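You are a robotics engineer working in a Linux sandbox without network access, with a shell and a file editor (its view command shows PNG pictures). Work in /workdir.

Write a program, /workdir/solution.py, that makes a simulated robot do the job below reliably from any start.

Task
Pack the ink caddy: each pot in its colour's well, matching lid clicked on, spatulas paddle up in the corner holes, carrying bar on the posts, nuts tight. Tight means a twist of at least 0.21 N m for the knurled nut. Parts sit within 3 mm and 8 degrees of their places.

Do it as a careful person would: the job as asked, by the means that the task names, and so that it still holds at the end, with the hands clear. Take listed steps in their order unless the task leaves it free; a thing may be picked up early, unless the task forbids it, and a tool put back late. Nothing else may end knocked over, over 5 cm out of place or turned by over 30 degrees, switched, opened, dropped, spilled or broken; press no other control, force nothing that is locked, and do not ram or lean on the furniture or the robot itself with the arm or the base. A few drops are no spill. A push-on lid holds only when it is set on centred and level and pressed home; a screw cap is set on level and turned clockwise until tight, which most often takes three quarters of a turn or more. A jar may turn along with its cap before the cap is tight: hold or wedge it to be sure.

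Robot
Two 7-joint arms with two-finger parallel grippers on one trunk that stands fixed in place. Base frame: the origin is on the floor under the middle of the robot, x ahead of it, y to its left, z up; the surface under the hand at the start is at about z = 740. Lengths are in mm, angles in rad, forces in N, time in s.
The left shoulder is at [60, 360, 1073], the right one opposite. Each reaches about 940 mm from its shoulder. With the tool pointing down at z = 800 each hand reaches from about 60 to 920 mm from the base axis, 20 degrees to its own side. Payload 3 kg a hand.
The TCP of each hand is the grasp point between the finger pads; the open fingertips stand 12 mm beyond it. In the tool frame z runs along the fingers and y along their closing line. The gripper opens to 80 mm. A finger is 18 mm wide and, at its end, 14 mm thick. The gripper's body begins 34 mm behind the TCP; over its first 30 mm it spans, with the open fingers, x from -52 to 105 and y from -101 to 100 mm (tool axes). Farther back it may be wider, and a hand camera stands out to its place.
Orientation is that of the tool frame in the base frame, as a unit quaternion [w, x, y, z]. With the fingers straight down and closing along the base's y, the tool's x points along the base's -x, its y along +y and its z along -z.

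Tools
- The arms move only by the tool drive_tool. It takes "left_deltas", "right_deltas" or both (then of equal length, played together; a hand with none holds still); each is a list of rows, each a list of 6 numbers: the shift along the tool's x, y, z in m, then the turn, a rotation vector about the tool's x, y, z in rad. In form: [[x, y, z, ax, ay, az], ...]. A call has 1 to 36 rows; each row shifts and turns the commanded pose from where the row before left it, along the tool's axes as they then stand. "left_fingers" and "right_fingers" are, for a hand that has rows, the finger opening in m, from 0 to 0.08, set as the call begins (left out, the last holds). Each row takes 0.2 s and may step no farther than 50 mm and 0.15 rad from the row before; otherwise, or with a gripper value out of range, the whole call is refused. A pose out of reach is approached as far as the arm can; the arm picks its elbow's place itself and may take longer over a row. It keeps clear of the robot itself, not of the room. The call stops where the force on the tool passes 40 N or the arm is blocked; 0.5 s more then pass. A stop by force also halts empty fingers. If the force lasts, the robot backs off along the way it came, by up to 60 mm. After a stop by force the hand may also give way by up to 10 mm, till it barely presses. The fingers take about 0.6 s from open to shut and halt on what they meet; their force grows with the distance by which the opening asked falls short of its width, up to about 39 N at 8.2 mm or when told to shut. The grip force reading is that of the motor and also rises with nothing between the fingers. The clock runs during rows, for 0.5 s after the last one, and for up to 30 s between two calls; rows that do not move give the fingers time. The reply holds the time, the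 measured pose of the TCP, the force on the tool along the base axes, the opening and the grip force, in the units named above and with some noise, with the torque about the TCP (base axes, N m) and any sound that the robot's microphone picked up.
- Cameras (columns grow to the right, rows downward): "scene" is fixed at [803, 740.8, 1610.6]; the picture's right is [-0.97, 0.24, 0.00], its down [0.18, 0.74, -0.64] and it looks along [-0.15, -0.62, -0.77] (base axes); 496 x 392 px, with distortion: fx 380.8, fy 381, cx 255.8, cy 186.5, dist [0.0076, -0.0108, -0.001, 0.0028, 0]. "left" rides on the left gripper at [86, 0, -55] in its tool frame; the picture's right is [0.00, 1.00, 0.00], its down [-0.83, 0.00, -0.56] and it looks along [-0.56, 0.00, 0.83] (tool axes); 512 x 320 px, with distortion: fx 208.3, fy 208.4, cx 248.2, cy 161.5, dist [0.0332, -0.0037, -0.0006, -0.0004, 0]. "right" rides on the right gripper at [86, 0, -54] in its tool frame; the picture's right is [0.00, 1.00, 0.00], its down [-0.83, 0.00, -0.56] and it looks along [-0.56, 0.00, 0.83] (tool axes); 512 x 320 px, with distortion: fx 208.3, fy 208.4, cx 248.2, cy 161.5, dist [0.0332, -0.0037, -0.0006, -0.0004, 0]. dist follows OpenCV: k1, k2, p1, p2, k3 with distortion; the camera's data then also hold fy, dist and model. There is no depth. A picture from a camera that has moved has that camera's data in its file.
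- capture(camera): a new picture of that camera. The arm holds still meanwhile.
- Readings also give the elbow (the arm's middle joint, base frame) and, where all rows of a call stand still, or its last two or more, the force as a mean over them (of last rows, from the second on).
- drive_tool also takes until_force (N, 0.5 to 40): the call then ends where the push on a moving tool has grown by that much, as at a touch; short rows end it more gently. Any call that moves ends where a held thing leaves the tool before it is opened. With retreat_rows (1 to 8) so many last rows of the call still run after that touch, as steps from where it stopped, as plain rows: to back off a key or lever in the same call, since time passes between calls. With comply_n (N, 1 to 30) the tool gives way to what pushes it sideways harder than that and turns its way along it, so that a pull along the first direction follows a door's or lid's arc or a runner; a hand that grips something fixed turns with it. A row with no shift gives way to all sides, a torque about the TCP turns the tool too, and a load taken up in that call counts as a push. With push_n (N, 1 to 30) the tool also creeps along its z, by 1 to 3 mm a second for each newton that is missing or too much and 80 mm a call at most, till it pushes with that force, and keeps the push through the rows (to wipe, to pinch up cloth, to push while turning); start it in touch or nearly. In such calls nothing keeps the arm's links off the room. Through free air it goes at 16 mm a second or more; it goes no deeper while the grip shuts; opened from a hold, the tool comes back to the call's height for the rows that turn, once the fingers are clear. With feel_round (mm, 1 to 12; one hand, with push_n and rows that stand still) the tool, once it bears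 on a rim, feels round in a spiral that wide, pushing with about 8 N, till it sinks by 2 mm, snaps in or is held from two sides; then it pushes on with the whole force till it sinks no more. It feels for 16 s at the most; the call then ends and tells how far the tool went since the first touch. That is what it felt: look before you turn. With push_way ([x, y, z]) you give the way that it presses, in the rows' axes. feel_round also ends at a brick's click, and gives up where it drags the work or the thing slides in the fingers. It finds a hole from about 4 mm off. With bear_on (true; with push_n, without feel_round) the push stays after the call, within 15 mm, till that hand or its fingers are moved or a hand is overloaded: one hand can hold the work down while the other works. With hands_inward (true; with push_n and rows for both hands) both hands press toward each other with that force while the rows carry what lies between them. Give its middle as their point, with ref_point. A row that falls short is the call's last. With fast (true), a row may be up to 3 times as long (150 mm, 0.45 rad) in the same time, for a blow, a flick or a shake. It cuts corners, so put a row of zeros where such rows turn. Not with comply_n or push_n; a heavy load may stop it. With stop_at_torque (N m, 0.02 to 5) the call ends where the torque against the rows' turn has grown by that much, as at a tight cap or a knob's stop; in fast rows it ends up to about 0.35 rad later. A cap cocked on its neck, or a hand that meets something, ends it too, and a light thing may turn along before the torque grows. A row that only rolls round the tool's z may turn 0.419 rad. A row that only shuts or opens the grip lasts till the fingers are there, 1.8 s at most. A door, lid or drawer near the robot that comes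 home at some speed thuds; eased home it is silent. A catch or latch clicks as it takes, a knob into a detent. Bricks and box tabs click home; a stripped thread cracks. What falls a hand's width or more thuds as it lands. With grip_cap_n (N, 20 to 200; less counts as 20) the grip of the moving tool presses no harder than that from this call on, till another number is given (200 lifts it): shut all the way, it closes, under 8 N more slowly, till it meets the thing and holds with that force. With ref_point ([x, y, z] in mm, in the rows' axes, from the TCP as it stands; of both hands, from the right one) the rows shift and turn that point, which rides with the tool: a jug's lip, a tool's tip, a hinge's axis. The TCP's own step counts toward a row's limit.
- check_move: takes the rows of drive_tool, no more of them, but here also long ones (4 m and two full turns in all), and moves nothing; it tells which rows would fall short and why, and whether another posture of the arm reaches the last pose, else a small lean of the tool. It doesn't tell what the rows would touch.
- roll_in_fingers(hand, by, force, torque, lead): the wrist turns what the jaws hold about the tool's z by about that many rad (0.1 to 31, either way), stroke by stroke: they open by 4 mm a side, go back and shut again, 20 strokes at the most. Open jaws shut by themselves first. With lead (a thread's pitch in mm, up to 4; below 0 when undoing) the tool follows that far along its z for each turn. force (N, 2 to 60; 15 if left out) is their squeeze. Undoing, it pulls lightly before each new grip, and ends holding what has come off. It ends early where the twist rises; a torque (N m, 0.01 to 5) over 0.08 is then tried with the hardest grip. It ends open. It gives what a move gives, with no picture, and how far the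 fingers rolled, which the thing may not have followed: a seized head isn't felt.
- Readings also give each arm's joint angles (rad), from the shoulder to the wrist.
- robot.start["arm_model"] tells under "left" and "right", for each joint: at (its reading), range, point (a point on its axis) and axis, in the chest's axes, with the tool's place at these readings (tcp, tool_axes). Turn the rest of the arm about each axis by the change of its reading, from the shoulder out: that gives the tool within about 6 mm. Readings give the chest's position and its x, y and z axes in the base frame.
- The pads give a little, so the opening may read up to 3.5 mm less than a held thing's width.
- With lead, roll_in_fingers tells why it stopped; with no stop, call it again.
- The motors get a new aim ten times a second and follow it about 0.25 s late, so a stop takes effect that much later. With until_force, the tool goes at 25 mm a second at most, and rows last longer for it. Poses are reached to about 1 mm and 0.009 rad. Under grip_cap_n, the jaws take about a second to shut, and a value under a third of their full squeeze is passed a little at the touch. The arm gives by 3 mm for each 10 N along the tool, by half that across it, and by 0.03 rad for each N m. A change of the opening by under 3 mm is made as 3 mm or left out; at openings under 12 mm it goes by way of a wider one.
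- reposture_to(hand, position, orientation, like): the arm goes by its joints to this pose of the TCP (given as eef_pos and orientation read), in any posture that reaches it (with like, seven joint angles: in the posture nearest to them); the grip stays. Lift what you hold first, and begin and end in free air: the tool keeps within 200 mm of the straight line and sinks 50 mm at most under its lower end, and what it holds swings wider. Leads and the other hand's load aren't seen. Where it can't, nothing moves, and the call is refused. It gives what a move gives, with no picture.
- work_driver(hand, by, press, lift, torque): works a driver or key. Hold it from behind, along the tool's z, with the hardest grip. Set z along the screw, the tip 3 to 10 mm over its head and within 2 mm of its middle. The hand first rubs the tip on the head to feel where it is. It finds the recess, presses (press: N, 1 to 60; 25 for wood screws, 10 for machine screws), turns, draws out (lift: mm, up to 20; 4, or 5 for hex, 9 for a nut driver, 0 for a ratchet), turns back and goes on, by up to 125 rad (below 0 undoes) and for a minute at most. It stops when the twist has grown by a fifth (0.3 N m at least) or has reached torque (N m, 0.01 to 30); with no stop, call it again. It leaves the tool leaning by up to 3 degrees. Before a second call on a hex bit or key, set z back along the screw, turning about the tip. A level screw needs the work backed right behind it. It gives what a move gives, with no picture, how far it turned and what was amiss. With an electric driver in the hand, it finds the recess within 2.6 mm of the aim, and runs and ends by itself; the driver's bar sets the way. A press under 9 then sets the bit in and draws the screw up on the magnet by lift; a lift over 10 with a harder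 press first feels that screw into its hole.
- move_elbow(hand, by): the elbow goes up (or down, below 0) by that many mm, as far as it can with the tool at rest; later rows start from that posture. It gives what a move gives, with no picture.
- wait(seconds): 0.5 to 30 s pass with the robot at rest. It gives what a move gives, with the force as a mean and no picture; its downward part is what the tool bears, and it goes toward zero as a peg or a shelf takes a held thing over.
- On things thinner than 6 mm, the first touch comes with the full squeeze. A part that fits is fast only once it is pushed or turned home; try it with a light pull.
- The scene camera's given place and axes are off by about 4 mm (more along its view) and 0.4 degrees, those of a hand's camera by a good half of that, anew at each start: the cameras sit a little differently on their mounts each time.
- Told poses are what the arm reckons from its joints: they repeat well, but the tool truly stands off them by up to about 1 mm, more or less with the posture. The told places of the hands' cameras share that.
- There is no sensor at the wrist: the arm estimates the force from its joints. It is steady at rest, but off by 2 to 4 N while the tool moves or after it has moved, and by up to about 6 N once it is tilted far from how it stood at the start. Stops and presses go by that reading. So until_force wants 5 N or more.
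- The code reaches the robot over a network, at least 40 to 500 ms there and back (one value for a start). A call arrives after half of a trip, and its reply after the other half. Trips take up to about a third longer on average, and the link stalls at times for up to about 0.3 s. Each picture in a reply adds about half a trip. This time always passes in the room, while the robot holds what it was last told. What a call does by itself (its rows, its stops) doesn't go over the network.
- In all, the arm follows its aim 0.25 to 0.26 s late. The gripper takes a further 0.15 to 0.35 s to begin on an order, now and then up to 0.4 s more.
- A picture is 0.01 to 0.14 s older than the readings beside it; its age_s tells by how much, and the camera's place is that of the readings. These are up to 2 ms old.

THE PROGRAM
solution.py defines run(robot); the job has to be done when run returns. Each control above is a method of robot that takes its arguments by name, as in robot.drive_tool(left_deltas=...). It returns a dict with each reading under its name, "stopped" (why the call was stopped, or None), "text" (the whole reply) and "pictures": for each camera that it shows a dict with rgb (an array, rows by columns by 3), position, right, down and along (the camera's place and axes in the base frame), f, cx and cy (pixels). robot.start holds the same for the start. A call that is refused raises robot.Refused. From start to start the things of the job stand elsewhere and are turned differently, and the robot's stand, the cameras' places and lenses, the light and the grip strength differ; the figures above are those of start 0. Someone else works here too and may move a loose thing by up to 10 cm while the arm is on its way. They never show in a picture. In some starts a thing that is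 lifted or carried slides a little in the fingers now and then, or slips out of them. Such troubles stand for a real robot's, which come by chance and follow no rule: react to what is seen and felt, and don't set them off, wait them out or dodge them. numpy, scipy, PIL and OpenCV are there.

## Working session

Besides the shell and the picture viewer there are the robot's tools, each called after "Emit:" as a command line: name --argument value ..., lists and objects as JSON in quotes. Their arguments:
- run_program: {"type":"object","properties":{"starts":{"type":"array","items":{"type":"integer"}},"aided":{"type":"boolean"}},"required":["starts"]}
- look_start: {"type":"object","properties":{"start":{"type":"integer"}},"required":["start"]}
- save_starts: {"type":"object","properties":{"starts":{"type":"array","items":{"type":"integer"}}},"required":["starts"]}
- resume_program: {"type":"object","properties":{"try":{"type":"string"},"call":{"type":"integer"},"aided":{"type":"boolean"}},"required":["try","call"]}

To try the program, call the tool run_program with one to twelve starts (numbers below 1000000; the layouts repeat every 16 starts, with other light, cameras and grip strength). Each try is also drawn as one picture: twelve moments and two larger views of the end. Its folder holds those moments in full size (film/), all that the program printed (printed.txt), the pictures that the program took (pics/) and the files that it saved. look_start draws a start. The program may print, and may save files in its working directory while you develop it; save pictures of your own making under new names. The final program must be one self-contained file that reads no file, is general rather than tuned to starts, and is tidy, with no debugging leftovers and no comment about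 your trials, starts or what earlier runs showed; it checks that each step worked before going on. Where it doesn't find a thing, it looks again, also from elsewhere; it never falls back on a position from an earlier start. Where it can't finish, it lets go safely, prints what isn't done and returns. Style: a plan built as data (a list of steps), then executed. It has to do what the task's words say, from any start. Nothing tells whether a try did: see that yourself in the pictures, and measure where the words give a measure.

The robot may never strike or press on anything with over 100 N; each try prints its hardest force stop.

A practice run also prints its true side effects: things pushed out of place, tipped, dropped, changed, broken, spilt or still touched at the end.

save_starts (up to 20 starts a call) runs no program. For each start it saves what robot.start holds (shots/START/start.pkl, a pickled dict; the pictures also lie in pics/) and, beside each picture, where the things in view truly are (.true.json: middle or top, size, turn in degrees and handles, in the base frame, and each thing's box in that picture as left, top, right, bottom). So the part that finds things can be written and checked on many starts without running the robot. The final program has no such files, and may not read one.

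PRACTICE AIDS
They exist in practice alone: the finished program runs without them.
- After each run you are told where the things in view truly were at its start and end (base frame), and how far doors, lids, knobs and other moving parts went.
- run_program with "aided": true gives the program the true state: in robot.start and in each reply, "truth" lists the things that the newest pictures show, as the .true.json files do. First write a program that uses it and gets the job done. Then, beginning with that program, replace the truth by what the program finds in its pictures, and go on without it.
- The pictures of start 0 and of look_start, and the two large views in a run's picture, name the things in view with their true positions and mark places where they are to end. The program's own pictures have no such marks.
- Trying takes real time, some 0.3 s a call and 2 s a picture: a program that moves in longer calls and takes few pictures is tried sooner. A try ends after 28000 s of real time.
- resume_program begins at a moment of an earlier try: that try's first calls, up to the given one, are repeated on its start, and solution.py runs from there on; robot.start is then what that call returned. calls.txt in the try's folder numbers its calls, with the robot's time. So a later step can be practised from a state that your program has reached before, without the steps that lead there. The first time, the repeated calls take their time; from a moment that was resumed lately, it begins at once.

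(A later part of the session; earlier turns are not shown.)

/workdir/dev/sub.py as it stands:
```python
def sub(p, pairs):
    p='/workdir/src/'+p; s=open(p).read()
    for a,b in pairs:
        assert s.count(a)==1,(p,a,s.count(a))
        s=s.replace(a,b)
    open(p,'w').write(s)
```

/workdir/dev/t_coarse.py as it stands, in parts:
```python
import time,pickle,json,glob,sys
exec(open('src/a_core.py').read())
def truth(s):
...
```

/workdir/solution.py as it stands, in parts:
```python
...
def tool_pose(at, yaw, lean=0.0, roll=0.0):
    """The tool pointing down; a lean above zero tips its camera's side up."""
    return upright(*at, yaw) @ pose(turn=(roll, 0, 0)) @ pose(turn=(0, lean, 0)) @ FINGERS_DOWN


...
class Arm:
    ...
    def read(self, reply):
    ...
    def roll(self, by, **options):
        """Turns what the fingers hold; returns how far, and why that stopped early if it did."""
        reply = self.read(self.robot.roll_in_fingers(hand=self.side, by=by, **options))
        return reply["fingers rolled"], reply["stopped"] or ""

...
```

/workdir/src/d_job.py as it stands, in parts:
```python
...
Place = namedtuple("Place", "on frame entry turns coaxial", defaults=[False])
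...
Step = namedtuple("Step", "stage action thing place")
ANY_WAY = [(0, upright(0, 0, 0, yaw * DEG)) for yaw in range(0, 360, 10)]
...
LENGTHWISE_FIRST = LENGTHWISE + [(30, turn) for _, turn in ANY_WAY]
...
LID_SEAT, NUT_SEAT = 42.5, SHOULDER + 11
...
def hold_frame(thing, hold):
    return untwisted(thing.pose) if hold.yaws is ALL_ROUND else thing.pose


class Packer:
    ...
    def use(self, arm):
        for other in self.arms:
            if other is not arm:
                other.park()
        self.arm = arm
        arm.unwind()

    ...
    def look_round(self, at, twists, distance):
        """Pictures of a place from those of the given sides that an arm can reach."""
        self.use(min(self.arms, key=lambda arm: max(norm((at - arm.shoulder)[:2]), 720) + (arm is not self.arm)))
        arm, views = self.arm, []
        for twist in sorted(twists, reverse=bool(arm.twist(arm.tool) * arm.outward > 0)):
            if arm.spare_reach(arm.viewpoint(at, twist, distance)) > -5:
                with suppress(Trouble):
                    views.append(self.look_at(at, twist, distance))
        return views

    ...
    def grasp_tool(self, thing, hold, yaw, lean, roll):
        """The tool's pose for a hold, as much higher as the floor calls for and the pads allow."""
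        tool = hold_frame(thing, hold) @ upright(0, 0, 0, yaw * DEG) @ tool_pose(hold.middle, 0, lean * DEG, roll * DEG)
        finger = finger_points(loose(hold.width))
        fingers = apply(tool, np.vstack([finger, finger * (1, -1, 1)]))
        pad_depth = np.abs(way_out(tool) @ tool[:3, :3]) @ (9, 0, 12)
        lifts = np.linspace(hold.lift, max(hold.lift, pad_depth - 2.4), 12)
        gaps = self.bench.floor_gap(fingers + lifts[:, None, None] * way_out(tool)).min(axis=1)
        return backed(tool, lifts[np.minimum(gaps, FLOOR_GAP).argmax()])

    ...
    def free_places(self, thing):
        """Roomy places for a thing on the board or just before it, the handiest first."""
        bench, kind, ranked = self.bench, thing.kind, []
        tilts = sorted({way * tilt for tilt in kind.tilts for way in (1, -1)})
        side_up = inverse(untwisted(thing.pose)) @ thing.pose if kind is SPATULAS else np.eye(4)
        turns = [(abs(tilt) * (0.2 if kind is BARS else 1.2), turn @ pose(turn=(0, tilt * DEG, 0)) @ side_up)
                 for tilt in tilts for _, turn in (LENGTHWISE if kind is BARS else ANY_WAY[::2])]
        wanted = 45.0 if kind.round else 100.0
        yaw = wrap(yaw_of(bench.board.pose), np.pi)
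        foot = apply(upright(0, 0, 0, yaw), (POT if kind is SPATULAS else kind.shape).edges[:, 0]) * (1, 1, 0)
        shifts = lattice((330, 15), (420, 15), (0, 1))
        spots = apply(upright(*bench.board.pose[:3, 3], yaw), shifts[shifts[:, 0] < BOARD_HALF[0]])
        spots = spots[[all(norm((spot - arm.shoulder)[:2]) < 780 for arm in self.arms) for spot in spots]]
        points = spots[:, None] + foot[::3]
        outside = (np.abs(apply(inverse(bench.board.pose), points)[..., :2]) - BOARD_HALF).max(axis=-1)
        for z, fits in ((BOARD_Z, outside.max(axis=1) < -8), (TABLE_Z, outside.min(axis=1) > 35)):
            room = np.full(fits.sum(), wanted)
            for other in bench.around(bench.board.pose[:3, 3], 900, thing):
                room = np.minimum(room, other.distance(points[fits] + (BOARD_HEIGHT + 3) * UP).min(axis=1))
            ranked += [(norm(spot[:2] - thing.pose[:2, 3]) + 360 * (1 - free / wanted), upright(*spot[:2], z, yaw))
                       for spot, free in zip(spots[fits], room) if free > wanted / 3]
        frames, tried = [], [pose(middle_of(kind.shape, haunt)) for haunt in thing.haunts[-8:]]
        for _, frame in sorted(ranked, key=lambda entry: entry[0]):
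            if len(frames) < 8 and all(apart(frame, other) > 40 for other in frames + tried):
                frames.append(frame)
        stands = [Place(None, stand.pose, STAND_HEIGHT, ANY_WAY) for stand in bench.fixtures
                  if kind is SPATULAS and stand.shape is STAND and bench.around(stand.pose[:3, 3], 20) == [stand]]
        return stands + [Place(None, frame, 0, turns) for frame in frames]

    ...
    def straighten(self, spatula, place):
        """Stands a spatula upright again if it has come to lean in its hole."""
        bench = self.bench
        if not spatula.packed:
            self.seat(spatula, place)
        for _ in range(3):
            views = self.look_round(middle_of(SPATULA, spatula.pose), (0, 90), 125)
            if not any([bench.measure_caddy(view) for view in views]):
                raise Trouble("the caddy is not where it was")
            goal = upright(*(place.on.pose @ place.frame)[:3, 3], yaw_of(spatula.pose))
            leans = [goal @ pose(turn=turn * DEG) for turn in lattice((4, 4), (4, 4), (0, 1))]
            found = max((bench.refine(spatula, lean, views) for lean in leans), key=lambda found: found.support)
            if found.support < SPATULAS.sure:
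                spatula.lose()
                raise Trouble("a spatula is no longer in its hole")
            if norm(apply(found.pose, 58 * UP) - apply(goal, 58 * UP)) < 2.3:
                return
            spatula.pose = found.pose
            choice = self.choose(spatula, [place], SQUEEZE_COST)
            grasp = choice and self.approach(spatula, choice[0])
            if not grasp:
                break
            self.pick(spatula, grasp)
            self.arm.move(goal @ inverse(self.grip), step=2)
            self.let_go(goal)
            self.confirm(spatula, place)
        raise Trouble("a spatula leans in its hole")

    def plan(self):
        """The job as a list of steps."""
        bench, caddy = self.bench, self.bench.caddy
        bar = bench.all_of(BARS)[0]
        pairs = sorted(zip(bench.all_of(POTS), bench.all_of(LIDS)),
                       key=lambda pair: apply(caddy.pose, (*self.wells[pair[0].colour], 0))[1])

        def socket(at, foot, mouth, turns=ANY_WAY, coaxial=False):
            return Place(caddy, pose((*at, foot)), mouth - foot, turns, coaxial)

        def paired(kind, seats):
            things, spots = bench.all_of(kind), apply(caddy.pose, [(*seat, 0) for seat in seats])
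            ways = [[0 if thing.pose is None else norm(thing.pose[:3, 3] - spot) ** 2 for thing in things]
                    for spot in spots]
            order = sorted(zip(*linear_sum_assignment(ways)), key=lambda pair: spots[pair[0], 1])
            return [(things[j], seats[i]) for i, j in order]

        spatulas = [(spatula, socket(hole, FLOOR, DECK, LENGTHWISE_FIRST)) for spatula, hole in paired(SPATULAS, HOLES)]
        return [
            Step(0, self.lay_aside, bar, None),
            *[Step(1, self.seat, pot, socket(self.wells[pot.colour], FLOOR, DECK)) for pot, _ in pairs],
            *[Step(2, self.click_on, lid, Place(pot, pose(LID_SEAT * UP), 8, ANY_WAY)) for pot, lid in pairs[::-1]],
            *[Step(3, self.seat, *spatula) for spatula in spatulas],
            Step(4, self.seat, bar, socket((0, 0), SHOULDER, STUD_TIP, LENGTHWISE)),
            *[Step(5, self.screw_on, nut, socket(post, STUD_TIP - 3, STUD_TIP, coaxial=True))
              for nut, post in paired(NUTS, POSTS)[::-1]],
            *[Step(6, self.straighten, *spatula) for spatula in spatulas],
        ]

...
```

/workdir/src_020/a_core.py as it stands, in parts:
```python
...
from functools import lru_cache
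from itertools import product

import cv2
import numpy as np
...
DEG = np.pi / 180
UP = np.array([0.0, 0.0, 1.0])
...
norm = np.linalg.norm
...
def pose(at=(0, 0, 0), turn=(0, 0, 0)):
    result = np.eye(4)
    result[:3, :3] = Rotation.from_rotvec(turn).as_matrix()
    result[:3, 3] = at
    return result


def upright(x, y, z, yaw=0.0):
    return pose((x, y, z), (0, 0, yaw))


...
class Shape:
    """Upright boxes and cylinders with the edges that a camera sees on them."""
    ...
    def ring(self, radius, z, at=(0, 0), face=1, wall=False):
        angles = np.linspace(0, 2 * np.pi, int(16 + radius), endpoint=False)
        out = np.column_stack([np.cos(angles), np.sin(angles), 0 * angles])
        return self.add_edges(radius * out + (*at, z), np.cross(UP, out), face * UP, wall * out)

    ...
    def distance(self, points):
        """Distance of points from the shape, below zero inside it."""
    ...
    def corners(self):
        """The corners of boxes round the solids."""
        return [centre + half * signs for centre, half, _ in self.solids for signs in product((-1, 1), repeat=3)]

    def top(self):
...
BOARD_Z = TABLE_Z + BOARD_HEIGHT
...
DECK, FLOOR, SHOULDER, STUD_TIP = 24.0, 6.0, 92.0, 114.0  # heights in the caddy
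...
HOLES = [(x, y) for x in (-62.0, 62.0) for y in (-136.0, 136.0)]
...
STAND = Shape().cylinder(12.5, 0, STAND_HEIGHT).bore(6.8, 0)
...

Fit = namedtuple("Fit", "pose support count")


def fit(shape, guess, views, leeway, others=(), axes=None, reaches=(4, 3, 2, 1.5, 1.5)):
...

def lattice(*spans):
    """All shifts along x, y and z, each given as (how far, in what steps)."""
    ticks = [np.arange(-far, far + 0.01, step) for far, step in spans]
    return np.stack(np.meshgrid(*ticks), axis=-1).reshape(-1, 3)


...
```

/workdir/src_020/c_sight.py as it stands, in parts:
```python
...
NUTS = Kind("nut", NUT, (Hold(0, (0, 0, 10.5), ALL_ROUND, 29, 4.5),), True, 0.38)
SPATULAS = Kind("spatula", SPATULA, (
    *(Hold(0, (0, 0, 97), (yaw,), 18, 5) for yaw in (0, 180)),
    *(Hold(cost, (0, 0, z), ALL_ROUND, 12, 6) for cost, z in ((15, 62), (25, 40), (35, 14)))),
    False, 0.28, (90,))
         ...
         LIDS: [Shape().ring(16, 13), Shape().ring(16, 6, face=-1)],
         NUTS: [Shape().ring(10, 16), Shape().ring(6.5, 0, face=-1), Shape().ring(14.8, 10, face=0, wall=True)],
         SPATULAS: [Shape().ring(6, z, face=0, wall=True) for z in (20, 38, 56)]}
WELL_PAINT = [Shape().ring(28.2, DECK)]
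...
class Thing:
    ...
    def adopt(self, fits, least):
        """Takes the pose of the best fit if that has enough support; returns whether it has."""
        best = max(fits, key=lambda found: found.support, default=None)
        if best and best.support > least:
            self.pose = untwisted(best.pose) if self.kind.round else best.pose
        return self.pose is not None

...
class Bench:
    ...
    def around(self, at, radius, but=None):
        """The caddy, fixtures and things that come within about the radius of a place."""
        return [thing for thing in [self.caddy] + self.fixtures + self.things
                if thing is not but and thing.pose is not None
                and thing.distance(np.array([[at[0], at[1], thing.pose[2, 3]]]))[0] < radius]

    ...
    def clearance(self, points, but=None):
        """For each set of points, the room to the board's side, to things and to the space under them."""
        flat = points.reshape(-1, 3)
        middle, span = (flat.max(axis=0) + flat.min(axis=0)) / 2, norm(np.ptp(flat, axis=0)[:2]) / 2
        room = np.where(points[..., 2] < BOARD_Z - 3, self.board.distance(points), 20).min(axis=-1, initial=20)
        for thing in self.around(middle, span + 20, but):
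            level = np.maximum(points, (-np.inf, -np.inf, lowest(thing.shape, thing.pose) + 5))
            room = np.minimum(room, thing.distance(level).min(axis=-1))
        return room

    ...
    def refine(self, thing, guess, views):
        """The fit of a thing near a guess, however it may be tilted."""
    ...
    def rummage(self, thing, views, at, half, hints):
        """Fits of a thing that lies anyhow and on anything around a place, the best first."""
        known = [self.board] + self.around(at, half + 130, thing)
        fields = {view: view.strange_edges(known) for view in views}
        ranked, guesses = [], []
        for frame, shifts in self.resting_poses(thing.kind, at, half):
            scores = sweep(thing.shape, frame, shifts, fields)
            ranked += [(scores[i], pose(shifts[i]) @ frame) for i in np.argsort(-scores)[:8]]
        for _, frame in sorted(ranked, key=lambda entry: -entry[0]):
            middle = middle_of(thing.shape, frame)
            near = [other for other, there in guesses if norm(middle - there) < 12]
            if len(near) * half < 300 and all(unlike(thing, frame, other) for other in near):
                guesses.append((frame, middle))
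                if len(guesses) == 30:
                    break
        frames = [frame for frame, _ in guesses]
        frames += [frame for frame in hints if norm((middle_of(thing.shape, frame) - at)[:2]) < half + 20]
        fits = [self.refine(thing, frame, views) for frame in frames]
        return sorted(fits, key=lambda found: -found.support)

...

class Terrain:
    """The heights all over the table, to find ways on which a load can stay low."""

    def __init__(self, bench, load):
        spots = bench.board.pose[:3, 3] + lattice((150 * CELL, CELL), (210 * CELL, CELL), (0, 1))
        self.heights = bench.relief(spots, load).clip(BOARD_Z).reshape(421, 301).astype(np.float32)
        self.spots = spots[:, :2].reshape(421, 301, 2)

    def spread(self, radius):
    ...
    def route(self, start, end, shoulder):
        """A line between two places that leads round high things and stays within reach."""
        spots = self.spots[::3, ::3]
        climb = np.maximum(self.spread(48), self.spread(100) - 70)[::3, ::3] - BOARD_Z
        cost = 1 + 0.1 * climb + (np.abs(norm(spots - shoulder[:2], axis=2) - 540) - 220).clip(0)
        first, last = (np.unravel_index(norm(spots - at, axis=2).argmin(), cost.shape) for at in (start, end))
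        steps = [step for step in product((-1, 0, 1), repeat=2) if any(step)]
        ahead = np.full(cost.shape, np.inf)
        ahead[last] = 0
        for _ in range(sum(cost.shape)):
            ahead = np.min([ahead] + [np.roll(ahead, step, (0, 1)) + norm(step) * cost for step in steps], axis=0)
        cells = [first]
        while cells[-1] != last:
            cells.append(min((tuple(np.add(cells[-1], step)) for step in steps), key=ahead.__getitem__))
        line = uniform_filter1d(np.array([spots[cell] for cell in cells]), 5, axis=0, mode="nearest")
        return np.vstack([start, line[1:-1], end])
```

```bash
cd /workdir; python3 - <<'E'
exec(open('/workdir/dev/sub.py').read())
sub('a_core.py',[
("        return [centre + half * signs for centre, half, _ in self.solids for signs in product((-1, 1), repeat=3)]",
 "        return [centre + half * signs for centre, half, _ in self.solids\n                for signs in product((-1, 1), repeat=3)]"),
])
sub('c_sight.py',[
("         NUTS: [Shape().ring(10, 16), Shape().ring(6.5, 0, face=-1), Shape().ring(14.8, 10, face=0, wall=True)],",
 "         NUTS: [Shape().ring(10, 16), Shape().ring(6.5, 0, face=-1),\n                Shape().ring(14.8, 10, face=0, wall=True)],"),
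("        room = np.where(points[..., 2] < BOARD_Z - 3, self.board.distance(points), 20).min(axis=-1, initial=20)",
 "        low = points[..., 2] < BOARD_Z - 3\n        room = np.where(low, self.board.distance(points), 20).min(axis=-1, initial=20)"),
("            ahead = np.min([ahead] + [np.roll(ahead, step, (0, 1)) + norm(step) * cost for step in steps], axis=0)",
 "            onward = [np.roll(ahead, step, (0, 1)) + norm(step) * cost for step in steps]\n            ahead = np.min([ahead] + onward, axis=0)"),
("def lattice","def lattice") if False else ("class Terrain:","class Terrain:"),
])
sub('d_job.py',[
("        self.use(min(self.arms, key=lambda arm: max(norm((at - arm.shoulder)[:2]), 720) + (arm is not self.arm)))",
 "        self.use(min(self.arms,\n                     key=lambda arm: max(norm((at - arm.shoulder)[:2]), 720) + (arm is not self.arm)))"),
("        tool = hold_frame(thing, hold) @ upright(0, 0, 0, yaw * DEG) @ tool_pose(hold.middle, 0, lean * DEG, roll * DEG)",
 "        tool = (hold_frame(thing, hold) @ upright(0, 0, 0, yaw * DEG)\n                @ tool_pose(hold.middle, 0, lean * DEG, roll * DEG))"),
("""            ranked += [(norm(spot[:2] - thing.pose[:2, 3]) + 360 * (1 - free / wanted), upright(*spot[:2], z, yaw))
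                       for spot, free in zip(spots[fits], room) if free > wanted / 3]
""","""            costs = norm(spots[fits, :2] - thing.pose[:2, 3], axis=1) + 360 * (1 - room / wanted)
            ranked += [(cost, upright(*spot[:2], z, yaw))
                       for cost, spot, free in zip(costs, spots[fits], room) if free > wanted / 3]
"""),
("                  if kind is SPATULAS and stand.shape is STAND and bench.around(stand.pose[:3, 3], 20) == [stand]]",
 "                  if kind is SPATULAS and stand.shape is STAND\n                  and bench.around(stand.pose[:3, 3], 20) == [stand]]"),
("            found = max((bench.refine(spatula, lean, views) for lean in leans), key=lambda found: found.support)",
 "            found = max((bench.refine(spatula, lean, views) for lean in leans), key=by_support)"),
("        spatulas = [(spatula, socket(hole, FLOOR, DECK, LENGTHWISE_FIRST)) for spatula, hole in paired(SPATULAS, HOLES)]",
 "        spatulas = [(spatula, socket(hole, FLOOR, DECK, LENGTHWISE_FIRST))\n                    for spatula, hole in paired(SPATULAS, HOLES)]"),
("            *[Step(2, self.click_on, lid, Place(pot, pose(LID_SEAT * UP), 8, ANY_WAY)) for pot, lid in pairs[::-1]],",
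 "            *[Step(2, self.click_on, lid, Place(pot, pose(LID_SEAT * UP), 8, ANY_WAY))\n              for pot, lid in pairs[::-1]],"),
])
sub('a_core.py',[('''Fit = namedtuple("Fit", "pose support count")
''','''Fit = namedtuple("Fit", "pose support count")
by_support = attrgetter("support")
'''),("from itertools import product\n","from itertools import product\nfrom operator import attrgetter\n")])
import re
for f in ('c_sight.py','d_job.py'):
    s=open('src/'+f).read()
    s=s.replace("key=lambda found: found.support, default","key=by_support, default").replace("key=lambda found: found.support)","key=by_support)").replace("key=lambda found: -found.support)","key=by_support, reverse=True)")
    open('src/'+f,'w').write(s)
E
grep -n "by_support" src/*.py | cut -c1-150; awk 'length>110 {print FILENAME":"FNR": "$0}' src/*.py; dev/build.sh final; python3 -m pyflakes solution.py 2>&1 | head; (python3 dev/t_plan.py 2 5 > /tmp/p1.txt 2>&1 &) ; python3 dev/t_plan.py 9 14; sleep 5; cat /tmp/p1.txt
```

```text
src/a_core.py:337:by_support = attrgetter("support")
src/c_sight.py:69:        best = max(fits, key=by_support, default=None)
src/c_sight.py:245:        best = max(fits, key=by_support)
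src/c_sight.py:342:        return sorted(fits, key=by_support, reverse=True)
src/c_sight.py:356:        for found in sorted(fits, key=by_support, reverse=True):
src/d_job.py:612:            found = max((bench.refine(spatula, lean, views) for lean in leans), key=by_support)
1817 solution.py
python3.13: No module named pyflakes
9 94 carc r15(-62(0, -14) y90 l14 z774>y90 l0 z757) via[375.  10. 743.]t14 | nutn l63(10.5(-44, 0) y171 l49 z766>y-100 l28 z756) via[467.  58. 742.]t16 l0
14 51 carc l9 via[376. 160. 740.]t0 | spas r7(97(-8, 0) y0 l8 z854>y0 l8 z860) | nutn l11(10.5(0, 0) y0 l24 z758>y0 l0 z755) via[466. 205. 740.]t0 l0
2 60 carc l63(-78(0, 20) y-90 l20 z775>y-90 l0 z759) via[424.  60. 744.]t20 | spas r8(97(-8, 0) y0 l8 z854>y0 l8 z860) | nutn l11(10.5(0, 0) y0 l24 z758>y0 l0 z755) via[516. 105. 740.]t0 l0
5 75 carc l7 via[326. 110. 740.]t0 | nutn l63(10.5(64, 0) y-2 l28 z763>y-0 l34 z758) via[421. 155. 744.]t30 l0
```

```bash
cd /workdir; rm -rf src_021; cp -r src src_021; grep -c "_say\|hook" solution.py
```

```text
0
```

Emit:
run_program --starts '[179,180,181,182,183,184,185,186,187,188,189,190]'

```text
start 179: the program ran to its end; ended at 1175 s after 412 calls; force stops 0; side effects: none; picture: runs/021_start179/film.png
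truly, at the start (base frame, mm): red ink pot middle [711.0, 335.0, 777.0], turned -90.0 degrees; yellow ink pot middle [506.0, 244.0, 777.0], turned -167.0 degrees; blue ink pot middle [543.0, 311.0, 777.0], turned -90.0 degrees; green ink pot middle [730.0, 434.0, 777.0], turned 56.0 degrees; black ink pot middle [621.0, 335.0, 777.0], turned -90.0 degrees; pink ink pot middle [556.0, 405.0, 777.0], turned 14.0 degrees; pot spatula middle [566.0, 505.0, 810.0], turned -90.0 degrees; pot spatula middle [641.0, 505.0, 810.0], turned -90.0 degrees; pot spatula middle [566.0, -290.0, 810.0], turned -90.0 degrees; pot spatula middle [641.0, -290.0, 810.0], turned -90.0 degrees; carrying bar middle [783.0, 110.0, 765.0], turned -90.0 degrees; red lid middle [501.0, -210.0, 758.0], turned -122.0 degrees; yellow lid middle [706.0, -187.0, 758.0], turned 6.0 degrees; blue lid middle [484.0, -110.0, 758.0], turned 175.0 degrees; green lid middle [621.0, -115.0, 758.0], turned -90.0 degrees; black lid middle [604.0, -217.0, 758.0], turned -123.0 degrees
truly, at the end (base frame, mm): red ink pot middle [695.0, 184.0, 783.0], turned -120.0 degrees; yellow ink pot middle [696.0, 110.0, 783.0], turned -176.0 degrees; blue ink pot middle [695.0, 37.0, 783.0], turned -110.0 degrees; green ink pot middle [615.0, 183.0, 783.0], turned 45.0 degrees; black ink pot middle [615.0, 109.0, 783.0], turned -110.0 degrees; pink ink pot middle [616.0, 37.0, 783.0], turned -37.0 degrees; pot spatula middle [589.0, 246.0, 816.0], turned -90.0 degrees; pot spatula middle [714.0, 245.0, 816.0], turned -89.0 degrees; pot spatula middle [588.0, -26.0, 816.0], turned -89.0 degrees; pot spatula middle [712.0, -26.0, 816.0], turned -90.0 degrees; carrying bar middle [650.0, 109.0, 849.0], turned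 -91.0 degrees; red lid middle [695.0, 184.0, 806.0], turned -102.0 degrees; yellow lid middle [696.0, 110.0, 806.0], turned 26.0 degrees; blue lid middle [695.0, 37.0, 806.0], turned 174.0 degrees; green lid middle [615.0, 183.0, 806.0], turned -40.0 degrees; black lid middle [615.0, 109.0, 806.0], turned -94.0 degrees
The caddy is packed.

start 180: the program ran to its end; ended at 1278 s after 419 calls; force stops 0; side effects: none; picture: runs/021_start180/film.png
truly, at the start (base frame, mm): red ink pot middle [811.0, 335.0, 777.0], turned -90.0 degrees; yellow ink pot middle [631.0, 335.0, 777.0], turned -90.0 degrees; blue ink pot middle [721.0, 420.0, 777.0], turned -90.0 degrees; green ink pot middle [837.0, 408.0, 777.0], turned 120.0 degrees; black ink pot middle [727.0, 344.0, 777.0], turned 92.0 degrees; pink ink pot middle [581.0, 417.0, 777.0], turned 47.0 degrees; pot spatula middle [666.0, 505.0, 810.0], turned -90.0 degrees; pot spatula middle [741.0, 505.0, 810.0], turned -90.0 degrees; pot spatula middle [666.0, -290.0, 810.0], turned -90.0 degrees; pot spatula middle [741.0, -290.0, 810.0], turned -90.0 degrees; carrying bar middle [883.0, 110.0, 765.0], turned -90.0 degrees; red lid middle [631.0, -203.0, 758.0], turned -90.0 degrees; yellow lid middle [867.0, -218.0, 758.0], turned 50.0 degrees; blue lid middle [631.0, -115.0, 758.0], turned -90.0 degrees; green lid middle [721.0, -115.0, 758.0], turned -90.0 degrees; black lid middle [721.0, -203.0, 758.0], turned -90.0 degrees
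truly, at the end (base frame, mm): red ink pot middle [795.0, 183.0, 783.0], turned -51.0 degrees; yellow ink pot middle [794.0, 109.0, 783.0], turned -81.0 degrees; blue ink pot middle [794.0, 36.0, 783.0], turned -140.0 degrees; green ink pot middle [715.0, 184.0, 783.0], turned 100.0 degrees; black ink pot middle [715.0, 111.0, 783.0], turned 71.0 degrees; pink ink pot middle [714.0, 37.0, 783.0], turned 7.0 degrees; pot spatula middle [689.0, 246.0, 816.0], turned -90.0 degrees; pot spatula middle [813.0, 246.0, 816.0], turned -91.0 degrees; pot spatula middle [687.0, -26.0, 816.0], turned -91.0 degrees; pot spatula middle [811.0, -26.0, 816.0], turned -94.0 degrees; carrying bar middle [751.0, 110.0, 849.0], turned -90.0 degrees; red lid middle [795.0, 183.0, 806.0], turned -60.0 degrees; yellow lid middle [794.0, 109.0, 806.0], turned 119.0 degrees; blue lid middle [794.0, 36.0, 806.0], turned -111.0 degrees; green lid middle [715.0, 184.0, 806.0], turned -100.0 degrees; black lid middle [715.0, 111.0, 806.0], turned 10.0 degrees
The caddy is packed.

start 181: the program ran to its end; ended at 1282 s after 423 calls; force stops 0; side effects: none; picture: runs/021_start181/film.png
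truly, at the start (base frame, mm): red ink pot middle [712.0, 439.0, 777.0], turned 16.0 degrees; yellow ink pot middle [553.0, 345.0, 777.0], turned -65.0 degrees; blue ink pot middle [621.0, 420.0, 777.0], turned -90.0 degrees; green ink pot middle [779.0, 353.0, 777.0], turned -10.0 degrees; black ink pot middle [621.0, 335.0, 777.0], turned -90.0 degrees; pink ink pot middle [516.0, 242.0, 777.0], turned -4.0 degrees; pot spatula middle [566.0, 505.0, 810.0], turned -90.0 degrees; pot spatula middle [641.0, 505.0, 810.0], turned -90.0 degrees; pot spatula middle [566.0, -290.0, 810.0], turned -90.0 degrees; pot spatula middle [641.0, -290.0, 810.0], turned -90.0 degrees; carrying bar middle [783.0, 110.0, 765.0], turned -90.0 degrees; red lid middle [531.0, -203.0, 758.0], turned -90.0 degrees; yellow lid middle [754.0, -206.0, 758.0], turned -148.0 degrees; blue lid middle [531.0, -115.0, 758.0], turned -90.0 degrees; green lid middle [621.0, -115.0, 758.0], turned -90.0 degrees; black lid middle [621.0, -203.0, 758.0], turned -90.0 degrees
truly, at the end (base frame, mm): red ink pot middle [695.0, 183.0, 783.0], turned 7.0 degrees; yellow ink pot middle [694.0, 111.0, 783.0], turned -65.0 degrees; blue ink pot middle [694.0, 35.0, 783.0], turned -129.0 degrees; green ink pot middle [615.0, 182.0, 783.0], turned -30.0 degrees; black ink pot middle [614.0, 110.0, 783.0], turned -110.0 degrees; pink ink pot middle [615.0, 36.0, 783.0], turned -34.0 degrees; pot spatula middle [588.0, 246.0, 816.0], turned -90.0 degrees; pot spatula middle [712.0, 245.0, 816.0], turned -90.0 degrees; pot spatula middle [588.0, -26.0, 816.0], turned -90.0 degrees; pot spatula middle [712.0, -26.0, 816.0], turned -90.0 degrees; carrying bar middle [650.0, 111.0, 849.0], turned -90.0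 degrees; red lid middle [695.0, 183.0, 806.0], turned 41.0 degrees; yellow lid middle [694.0, 111.0, 806.0], turned -128.0 degrees; blue lid middle [694.0, 35.0, 806.0], turned -100.0 degrees; green lid middle [615.0, 182.0, 806.0], turned -70.0 degrees; black lid middle [614.0, 110.0, 806.0], turned -70.0 degrees
The caddy is packed.

start 182: the program ran to its end; ended at 1208 s after 417 calls; force stops 0; side effects: none; picture: runs/021_start182/film.png
truly, at the start (base frame, mm): red ink pot middle [698.0, 273.0, 777.0], turned 48.0 degrees; yellow ink pot middle [531.0, 235.0, 777.0], turned -90.0 degrees; blue ink pot middle [510.0, 135.0, 777.0], turned 81.0 degrees; green ink pot middle [614.0, 322.0, 777.0], turned -136.0 degrees; black ink pot middle [621.0, 235.0, 777.0], turned -90.0 degrees; pink ink pot middle [531.0, 320.0, 777.0], turned -90.0 degrees; pot spatula middle [566.0, 405.0, 810.0], turned -90.0 degrees; pot spatula middle [641.0, 405.0, 810.0], turned -90.0 degrees; pot spatula middle [566.0, -390.0, 810.0], turned -90.0 degrees; pot spatula middle [641.0, -390.0, 810.0], turned -90.0 degrees; carrying bar middle [783.0, 10.0, 765.0], turned -90.0 degrees; red lid middle [501.0, -303.0, 758.0], turned -120.0 degrees; yellow lid middle [711.0, -303.0, 758.0], turned -90.0 degrees; blue lid middle [500.0, -197.0, 758.0], turned 101.0 degrees; green lid middle [621.0, -215.0, 758.0], turned -90.0 degrees; black lid middle [595.0, -304.0, 758.0], turned 89.0 degrees
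truly, at the end (base frame, mm): red ink pot middle [695.0, 84.0, 783.0], turned 48.0 degrees; yellow ink pot middle [695.0, 11.0, 783.0], turned -100.0 degrees; blue ink pot middle [696.0, -63.0, 783.0], turned 72.0 degrees; green ink pot middle [615.0, 83.0, 783.0], turned -146.0 degrees; black ink pot middle [615.0, 11.0, 783.0], turned -109.0 degrees; pink ink pot middle [615.0, -63.0, 783.0], turned -110.0 degrees; pot spatula middle [589.0, 146.0, 816.0], turned -90.0 degrees; pot spatula middle [713.0, 146.0, 816.0], turned -90.0 degrees; pot spatula middle [590.0, -126.0, 816.0], turned -89.0 degrees; pot spatula middle [712.0, -126.0, 816.0], turned -90.0 degrees; carrying bar middle [651.0, 11.0, 849.0], turned -90.0 degrees; red lid middle [695.0, 84.0, 806.0], turned -70.0 degrees; yellow lid middle [695.0, 11.0, 806.0], turned -60.0 degrees; blue lid middle [696.0, -63.0, 806.0], turned 100.0 degrees; green lid middle [615.0, 83.0, 806.0], turned -70.0 degrees; black lid middle [615.0, 11.0, 806.0], turned 118.0 degrees
The caddy is packed.

start 183: the program ran to its end; ended at 1596 s after 646 calls; force stops 0; side effects: none; picture: runs/021_start183/film.png
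truly, at the start (base frame, mm): red ink pot middle [691.0, 239.0, 777.0], turned 66.0 degrees; yellow ink pot middle [490.0, 230.0, 777.0], turned -114.0 degrees; blue ink pot middle [736.0, 332.0, 777.0], turned 12.0 degrees; green ink pot middle [615.0, 235.0, 777.0], turned -106.0 degrees; black ink pot middle [779.0, 258.0, 777.0], turned -98.0 degrees; pink ink pot middle [639.0, 320.0, 777.0], turned -5.0 degrees; pot spatula middle [566.0, 405.0, 810.0], turned -90.0 degrees; pot spatula middle [641.0, 405.0, 810.0], turned -90.0 degrees; pot spatula middle [566.0, -390.0, 810.0], turned -90.0 degrees; pot spatula middle [641.0, -390.0, 810.0], turned -90.0 degrees; carrying bar middle [783.0, 10.0, 765.0], turned -90.0 degrees; red lid middle [522.0, -277.0, 758.0], turned -171.0 degrees; yellow lid middle [719.0, -305.0, 758.0], turned 86.0 degrees; blue lid middle [487.0, -193.0, 758.0], turned 161.0 degrees; green lid middle [581.0, -201.0, 758.0], turned 89.0 degrees; black lid middle [604.0, -284.0, 758.0], turned 103.0 degrees
truly, at the end (base frame, mm): red ink pot middle [695.0, 84.0, 783.0], turned 96.0 degrees; yellow ink pot middle [695.0, 9.0, 783.0], turned -127.0 degrees; blue ink pot middle [694.0, -64.0, 783.0], turned -48.0 degrees; green ink pot middle [615.0, 82.0, 783.0], turned -116.0 degrees; black ink pot middle [614.0, 9.0, 783.0], turned -118.0 degrees; pink ink pot middle [615.0, -64.0, 783.0], turned -76.0 degrees; pot spatula middle [589.0, 145.0, 816.0], turned -90.0 degrees; pot spatula middle [712.0, 146.0, 816.0], turned -90.0 degrees; pot spatula middle [713.0, -126.0, 816.0], turned -89.0 degrees; pot spatula middle [589.0, -127.0, 816.0], turned -89.0 degrees; carrying bar middle [650.0, 9.0, 849.0], turned -90.0 degrees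; red lid middle [695.0, 84.0, 806.0], turned -134.0 degrees; yellow lid middle [695.0, 9.0, 806.0], turned 117.0 degrees; blue lid middle [694.0, -64.0, 806.0], turned 151.0 degrees; green lid middle [615.0, 82.0, 806.0], turned 109.0 degrees; black lid middle [614.0, 9.0, 806.0], turned 113.0 degrees
The caddy is packed.

start 184: the program ran to its end; ended at 2194 s after 897 calls; force stops 0; side effects: none; picture: runs/021_start184/film.png
truly, at the start (base frame, mm): red ink pot middle [771.0, 305.0, 777.0], turned 92.0 degrees; yellow ink pot middle [503.0, 210.0, 777.0], turned 6.0 degrees; blue ink pot middle [621.0, 370.0, 777.0], turned -90.0 degrees; green ink pot middle [518.0, 302.0, 777.0], turned -74.0 degrees; black ink pot middle [621.0, 285.0, 777.0], turned -90.0 degrees; pink ink pot middle [554.0, 374.0, 777.0], turned 83.0 degrees; pot spatula middle [566.0, 455.0, 810.0], turned -90.0 degrees; pot spatula middle [641.0, 455.0, 810.0], turned -90.0 degrees; pot spatula middle [566.0, -340.0, 810.0], turned -90.0 degrees; pot spatula middle [641.0, -340.0, 810.0], turned -90.0 degrees; carrying bar middle [783.0, 60.0, 765.0], turned -90.0 degrees; red lid middle [531.0, -253.0, 758.0], turned -90.0 degrees; yellow lid middle [711.0, -253.0, 758.0], turned -90.0 degrees; blue lid middle [531.0, -165.0, 758.0], turned -90.0 degrees; green lid middle [621.0, -165.0, 758.0], turned -90.0 degrees; black lid middle [621.0, -253.0, 758.0], turned -90.0 degrees
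truly, at the end (base frame, mm): red ink pot middle [697.0, 136.0, 783.0], turned 111.0 degrees; yellow ink pot middle [697.0, 63.0, 783.0], turned 26.0 degrees; blue ink pot middle [696.0, -12.0, 783.0], turned -100.0 degrees; pink ink pot middle [617.0, -10.0, 783.0], turned 44.0 degrees; pot spatula middle [590.0, 197.0, 816.0], turned -89.0 degrees; pot spatula middle [714.0, 198.0, 816.0], turned -90.0 degrees; pot spatula middle [591.0, -74.0, 816.0], turned -89.0 degrees; pot spatula middle [714.0, -74.0, 816.0], turned -88.0 degrees; carrying bar middle [652.0, 62.0, 849.0], turned -90.0 degrees; red lid middle [697.0, 136.0, 806.0], turned -20.0 degrees; yellow lid middle [697.0, 63.0, 806.0], turned -60.0 degrees; blue lid middle [696.0, -12.0, 806.0], turned -98.0 degrees; green lid middle [617.0, 135.0, 806.0], turned -70.0 degrees; black lid middle [617.0, 63.0, 806.0], turned -54.0 degrees; pink lid middle [617.0, -10.0, 806.0], turned -161.0 degrees; knurled nut middle [652.0, -74.0, 863.0], turned 14.0 degrees
Not done, because the right arm was stopped: stopped in row 3 (right hand): the held thing left the tool; the commanded pose is now the measured one. Still to be packed: nut.

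start 185: the program ran to its end; ended at 1406 s after 454 calls; force stops 0; side effects: none; picture: runs/021_start185/film.png
truly, at the start (base frame, mm): red ink pot middle [747.0, 243.0, 777.0], turned -117.0 degrees; yellow ink pot middle [568.0, 223.0, 777.0], turned -55.0 degrees; blue ink pot middle [671.0, 320.0, 777.0], turned -90.0 degrees; green ink pot middle [774.0, 319.0, 777.0], turned -157.0 degrees; black ink pot middle [671.0, 235.0, 777.0], turned -90.0 degrees; pink ink pot middle [553.0, 332.0, 777.0], turned 66.0 degrees; pot spatula middle [616.0, 405.0, 810.0], turned -90.0 degrees; pot spatula middle [691.0, 405.0, 810.0], turned -90.0 degrees; pot spatula middle [616.0, -390.0, 810.0], turned -90.0 degrees; pot spatula middle [691.0, -390.0, 810.0], turned -90.0 degrees; carrying bar middle [833.0, 10.0, 765.0], turned -90.0 degrees; red lid middle [532.0, -258.0, 758.0], turned -99.0 degrees; yellow lid middle [825.0, -307.0, 758.0], turned -65.0 degrees; blue lid middle [534.0, -169.0, 758.0], turned 167.0 degrees; green lid middle [671.0, -215.0, 758.0], turned -90.0 degrees; black lid middle [671.0, -303.0, 758.0], turned -90.0 degrees
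truly, at the end (base frame, mm): red ink pot middle [745.0, 84.0, 783.0], turned -87.0 degrees; yellow ink pot middle [745.0, 11.0, 783.0], turned -47.0 degrees; blue ink pot middle [745.0, -63.0, 783.0], turned -140.0 degrees; green ink pot middle [665.0, 84.0, 783.0], turned -177.0 degrees; black ink pot middle [665.0, 11.0, 783.0], turned -110.0 degrees; pink ink pot middle [665.0, -63.0, 783.0], turned 26.0 degrees; pot spatula middle [639.0, 146.0, 816.0], turned -91.0 degrees; pot spatula middle [763.0, 146.0, 816.0], turned -90.0 degrees; pot spatula middle [639.0, -126.0, 816.0], turned -88.0 degrees; pot spatula middle [762.0, -126.0, 816.0], turned -91.0 degrees; carrying bar middle [700.0, 11.0, 849.0], turned -90.0 degrees; red lid middle [745.0, 84.0, 806.0], turned -140.0 degrees; yellow lid middle [745.0, 11.0, 806.0], turned -38.0 degrees; blue lid middle [745.0, -63.0, 806.0], turned 171.0 degrees; green lid middle [665.0, 84.0, 806.0], turned -70.0 degrees; black lid middle [665.0, 11.0, 806.0], turned -60.0 degrees
The caddy is packed.

start 186: the program ran to its end; ended at 1264 s after 445 calls; force stops 0; side effects: none; picture: runs/021_start186/film.png
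truly, at the start (base frame, mm): red ink pot middle [868.0, 402.0, 777.0], turned 67.0 degrees; yellow ink pot middle [607.0, 327.0, 777.0], turned -83.0 degrees; blue ink pot middle [721.0, 470.0, 777.0], turned -90.0 degrees; green ink pot middle [811.0, 470.0, 777.0], turned -90.0 degrees; black ink pot middle [703.0, 400.0, 777.0], turned 135.0 degrees; pink ink pot middle [594.0, 474.0, 777.0], turned 75.0 degrees; pot spatula middle [666.0, 555.0, 810.0], turned -90.0 degrees; pot spatula middle [741.0, 555.0, 810.0], turned -90.0 degrees; pot spatula middle [666.0, -240.0, 810.0], turned -90.0 degrees; pot spatula middle [741.0, -240.0, 810.0], turned -90.0 degrees; carrying bar middle [883.0, 160.0, 765.0], turned -90.0 degrees; red lid middle [615.0, -143.0, 758.0], turned -33.0 degrees; yellow lid middle [811.0, -153.0, 758.0], turned -90.0 degrees; blue lid middle [606.0, -43.0, 758.0], turned -139.0 degrees; green lid middle [721.0, -65.0, 758.0], turned -90.0 degrees; black lid middle [721.0, -153.0, 758.0], turned -90.0 degrees
truly, at the end (base frame, mm): red ink pot middle [796.0, 234.0, 783.0], turned 107.0 degrees; yellow ink pot middle [795.0, 160.0, 783.0], turned -94.0 degrees; blue ink pot middle [795.0, 87.0, 783.0], turned -131.0 degrees; green ink pot middle [716.0, 234.0, 783.0], turned -110.0 degrees; black ink pot middle [715.0, 160.0, 783.0], turned 115.0 degrees; pink ink pot middle [715.0, 87.0, 783.0], turned 44.0 degrees; pot spatula middle [689.0, 297.0, 816.0], turned -91.0 degrees; pot spatula middle [813.0, 296.0, 816.0], turned -90.0 degrees; pot spatula middle [688.0, 24.0, 816.0], turned -91.0 degrees; pot spatula middle [812.0, 25.0, 816.0], turned -91.0 degrees; carrying bar middle [751.0, 161.0, 849.0], turned -90.0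 degrees; red lid middle [796.0, 234.0, 806.0], turned 27.0 degrees; yellow lid middle [795.0, 160.0, 806.0], turned -80.0 degrees; blue lid middle [795.0, 87.0, 806.0], turned -159.0 degrees; green lid middle [716.0, 234.0, 806.0], turned -70.0 degrees; black lid middle [715.0, 160.0, 806.0], turned -70.0 degrees
The caddy is packed.

start 187: the program ran to its end; ended at 1234 s after 425 calls; force stops 0; side effects: none; picture: runs/021_start187/film.png
truly, at the start (base frame, mm): red ink pot middle [801.0, 351.0, 777.0], turned -159.0 degrees; yellow ink pot middle [572.0, 284.0, 777.0], turned 100.0 degrees; blue ink pot middle [693.0, 406.0, 777.0], turned 39.0 degrees; green ink pot middle [778.0, 433.0, 777.0], turned 164.0 degrees; black ink pot middle [671.0, 335.0, 777.0], turned -90.0 degrees; pink ink pot middle [549.0, 406.0, 777.0], turned 130.0 degrees; pot spatula middle [616.0, 505.0, 810.0], turned -90.0 degrees; pot spatula middle [691.0, 505.0, 810.0], turned -90.0 degrees; pot spatula middle [616.0, -290.0, 810.0], turned -90.0 degrees; pot spatula middle [691.0, -290.0, 810.0], turned -90.0 degrees; carrying bar middle [833.0, 110.0, 765.0], turned -90.0 degrees; red lid middle [581.0, -203.0, 758.0], turned -90.0 degrees; yellow lid middle [804.0, -216.0, 758.0], turned 120.0 degrees; blue lid middle [557.0, -93.0, 758.0], turned 126.0 degrees; green lid middle [671.0, -115.0, 758.0], turned -90.0 degrees; black lid middle [661.0, -213.0, 758.0], turned 149.0 degrees
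truly, at the end (base frame, mm): red ink pot middle [745.0, 185.0, 783.0], turned 151.0 degrees; yellow ink pot middle [744.0, 110.0, 783.0], turned 90.0 degrees; blue ink pot middle [745.0, 36.0, 783.0], turned 8.0 degrees; green ink pot middle [665.0, 185.0, 783.0], turned 154.0 degrees; black ink pot middle [665.0, 111.0, 783.0], turned -110.0 degrees; pink ink pot middle [666.0, 36.0, 783.0], turned 100.0 degrees; pot spatula middle [638.0, 245.0, 816.0], turned -90.0 degrees; pot spatula middle [763.0, 247.0, 816.0], turned -89.0 degrees; pot spatula middle [639.0, -27.0, 816.0], turned -91.0 degrees; pot spatula middle [762.0, -26.0, 816.0], turned -90.0 degrees; carrying bar middle [700.0, 110.0, 849.0], turned -90.0 degrees; red lid middle [745.0, 185.0, 806.0], turned -120.0 degrees; yellow lid middle [744.0, 110.0, 806.0], turned -130.0 degrees; blue lid middle [745.0, 36.0, 806.0], turned 106.0 degrees; green lid middle [665.0, 185.0, 806.0], turned -70.0 degrees; black lid middle [665.0, 111.0, 806.0], turned 169.0 degrees
The caddy is packed.

start 188: the program ran to its end; ended at 1238 s after 430 calls; force stops 0; side effects: none; picture: runs/021_start188/film.png
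truly, at the start (base frame, mm): red ink pot middle [721.0, 333.0, 777.0], turned -86.0 degrees; yellow ink pot middle [506.0, 325.0, 777.0], turned 3.0 degrees; blue ink pot middle [728.0, 413.0, 777.0], turned -54.0 degrees; green ink pot middle [499.0, 246.0, 777.0], turned -61.0 degrees; black ink pot middle [617.0, 364.0, 777.0], turned -120.0 degrees; pink ink pot middle [531.0, 420.0, 777.0], turned -90.0 degrees; pot spatula middle [566.0, 505.0, 810.0], turned -90.0 degrees; pot spatula middle [641.0, 505.0, 810.0], turned -90.0 degrees; pot spatula middle [566.0, -290.0, 810.0], turned -90.0 degrees; pot spatula middle [641.0, -290.0, 810.0], turned -90.0 degrees; carrying bar middle [783.0, 110.0, 765.0], turned -90.0 degrees; red lid middle [484.0, -199.0, 758.0], turned -56.0 degrees; yellow lid middle [711.0, -203.0, 758.0], turned -90.0 degrees; blue lid middle [531.0, -115.0, 758.0], turned -90.0 degrees; green lid middle [621.0, -115.0, 758.0], turned -90.0 degrees; black lid middle [621.0, -203.0, 758.0], turned -90.0 degrees
truly, at the end (base frame, mm): red ink pot middle [695.0, 185.0, 783.0], turned -107.0 degrees; yellow ink pot middle [696.0, 110.0, 783.0], turned -18.0 degrees; blue ink pot middle [695.0, 36.0, 783.0], turned -85.0 degrees; green ink pot middle [615.0, 184.0, 783.0], turned -52.0 degrees; black ink pot middle [615.0, 110.0, 783.0], turned -141.0 degrees; pink ink pot middle [614.0, 36.0, 783.0], turned -140.0 degrees; pot spatula middle [589.0, 246.0, 816.0], turned -92.0 degrees; pot spatula middle [713.0, 247.0, 816.0], turned -90.0 degrees; pot spatula middle [588.0, -27.0, 816.0], turned -88.0 degrees; pot spatula middle [713.0, -26.0, 816.0], turned -90.0 degrees; carrying bar middle [650.0, 110.0, 849.0], turned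 -90.0 degrees; red lid middle [695.0, 185.0, 806.0], turned -77.0 degrees; yellow lid middle [696.0, 110.0, 806.0], turned -69.0 degrees; blue lid middle [695.0, 36.0, 806.0], turned -99.0 degrees; green lid middle [615.0, 184.0, 806.0], turned -70.0 degrees; black lid middle [615.0, 110.0, 806.0], turned -69.0 degrees
The caddy is packed.

start 189: the program ran to its end; ended at 1165 s after 415 calls; force stops 0; side effects: none; picture: runs/021_start189/film.png
truly, at the start (base frame, mm): red ink pot middle [751.0, 289.0, 777.0], turned 56.0 degrees; yellow ink pot middle [568.0, 349.0, 777.0], turned 61.0 degrees; blue ink pot middle [685.0, 388.0, 777.0], turned -69.0 degrees; green ink pot middle [803.0, 375.0, 777.0], turned 109.0 degrees; black ink pot middle [671.0, 285.0, 777.0], turned -90.0 degrees; pink ink pot middle [537.0, 206.0, 777.0], turned 155.0 degrees; pot spatula middle [616.0, 455.0, 810.0], turned -90.0 degrees; pot spatula middle [691.0, 455.0, 810.0], turned -90.0 degrees; pot spatula middle [616.0, -340.0, 810.0], turned -90.0 degrees; pot spatula middle [691.0, -340.0, 810.0], turned -90.0 degrees; carrying bar middle [833.0, 60.0, 765.0], turned -90.0 degrees; red lid middle [554.0, -260.0, 758.0], turned 156.0 degrees; yellow lid middle [761.0, -253.0, 758.0], turned -90.0 degrees; blue lid middle [547.0, -173.0, 758.0], turned 95.0 degrees; green lid middle [671.0, -165.0, 758.0], turned -90.0 degrees; black lid middle [671.0, -253.0, 758.0], turned -90.0 degrees
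truly, at the end (base frame, mm): red ink pot middle [745.0, 133.0, 783.0], turned 96.0 degrees; yellow ink pot middle [744.0, 60.0, 783.0], turned 61.0 degrees; blue ink pot middle [744.0, -14.0, 783.0], turned -130.0 degrees; green ink pot middle [665.0, 133.0, 783.0], turned 90.0 degrees; black ink pot middle [665.0, 61.0, 783.0], turned -111.0 degrees; pink ink pot middle [664.0, -14.0, 783.0], turned 135.0 degrees; pot spatula middle [638.0, 197.0, 816.0], turned -90.0 degrees; pot spatula middle [762.0, 195.0, 816.0], turned -90.0 degrees; pot spatula middle [638.0, -76.0, 816.0], turned -90.0 degrees; pot spatula middle [762.0, -76.0, 816.0], turned -91.0 degrees; carrying bar middle [701.0, 60.0, 849.0], turned -90.0 degrees; red lid middle [745.0, 133.0, 806.0], turned 176.0 degrees; yellow lid middle [744.0, 60.0, 806.0], turned 20.0 degrees; blue lid middle [744.0, -14.0, 806.0], turned 75.0 degrees; green lid middle [665.0, 133.0, 806.0], turned -70.0 degrees; black lid middle [665.0, 61.0, 806.0], turned -70.0 degrees
The caddy is packed.

start 190: the program ran to its end; ended at 1277 s after 469 calls; force stops 0; side effects: none; picture: runs/021_start190/film.png
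truly, at the start (base frame, mm): red ink pot middle [761.0, 385.0, 777.0], turned -90.0 degrees; yellow ink pot middle [549.0, 319.0, 777.0], turned 154.0 degrees; blue ink pot middle [671.0, 470.0, 777.0], turned -90.0 degrees; green ink pot middle [744.0, 485.0, 777.0], turned 138.0 degrees; black ink pot middle [649.0, 398.0, 777.0], turned 20.0 degrees; pink ink pot middle [543.0, 443.0, 777.0], turned -179.0 degrees; pot spatula middle [616.0, 555.0, 810.0], turned -90.0 degrees; pot spatula middle [691.0, 555.0, 810.0], turned -90.0 degrees; pot spatula middle [616.0, -240.0, 810.0], turned -90.0 degrees; pot spatula middle [691.0, -240.0, 810.0], turned -90.0 degrees; carrying bar middle [833.0, 160.0, 765.0], turned -90.0 degrees; red lid middle [531.0, -132.0, 758.0], turned -93.0 degrees; yellow lid middle [765.0, -165.0, 758.0], turned 108.0 degrees; blue lid middle [559.0, -27.0, 758.0], turned -132.0 degrees; green lid middle [671.0, -65.0, 758.0], turned -90.0 degrees; black lid middle [671.0, -153.0, 758.0], turned -90.0 degrees
truly, at the end (base frame, mm): red ink pot middle [745.0, 235.0, 783.0], turned -121.0 degrees; yellow ink pot middle [745.0, 161.0, 783.0], turned 144.0 degrees; green ink pot middle [664.0, 235.0, 783.0], turned 98.0 degrees; black ink pot middle [665.0, 161.0, 783.0], turned 0.0 degrees; pink ink pot middle [665.0, 86.0, 783.0], turned 142.0 degrees; pot spatula middle [639.0, 296.0, 816.0], turned -90.0 degrees; pot spatula middle [762.0, 296.0, 816.0], turned -90.0 degrees; pot spatula middle [638.0, 24.0, 816.0], turned -93.0 degrees; carrying bar middle [701.0, 160.0, 849.0], turned -90.0 degrees; red lid middle [745.0, 235.0, 806.0], turned -53.0 degrees; yellow lid middle [745.0, 161.0, 806.0], turned -152.0 degrees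; green lid middle [664.0, 235.0, 806.0], turned -40.0 degrees; black lid middle [665.0, 161.0, 806.0], turned -71.0 degrees; pink lid middle [665.0, 86.0, 806.0], turned -30.0 degrees; knurled nut middle [701.0, 296.0, 863.0], turned -152.0 degrees; ink caddy middle [700.0, 160.0, 809.0], turned -90.0 degrees
The caddy is packed.
```

```bash
cd /workdir; ls runs/021_start184; head -5 runs/021_start184/calls.txt | cut -c1-300; for s in 179 180 181 182 183 184 185 186 187 188 189 190; do echo -n "$s: "; grep -c "left the tool" runs/021_start$s/calls.txt; done; grep -n "left the tool" runs/021_start184/calls.txt | cut -c1-200
```

```text
calls.txt
film
film.png
pics
printed.txt
solution.py
1 9.0 s drive_tool
2 11.6 s drive_tool
3 11.8 s capture
4 15.3 s drive_tool
5 15.6 s capture
179: 0
180: 0
181: 0
182: 0
183: 0
184: 0
185: 0
186: 0
187: 0
188: 0
189: 0
190: 0
```

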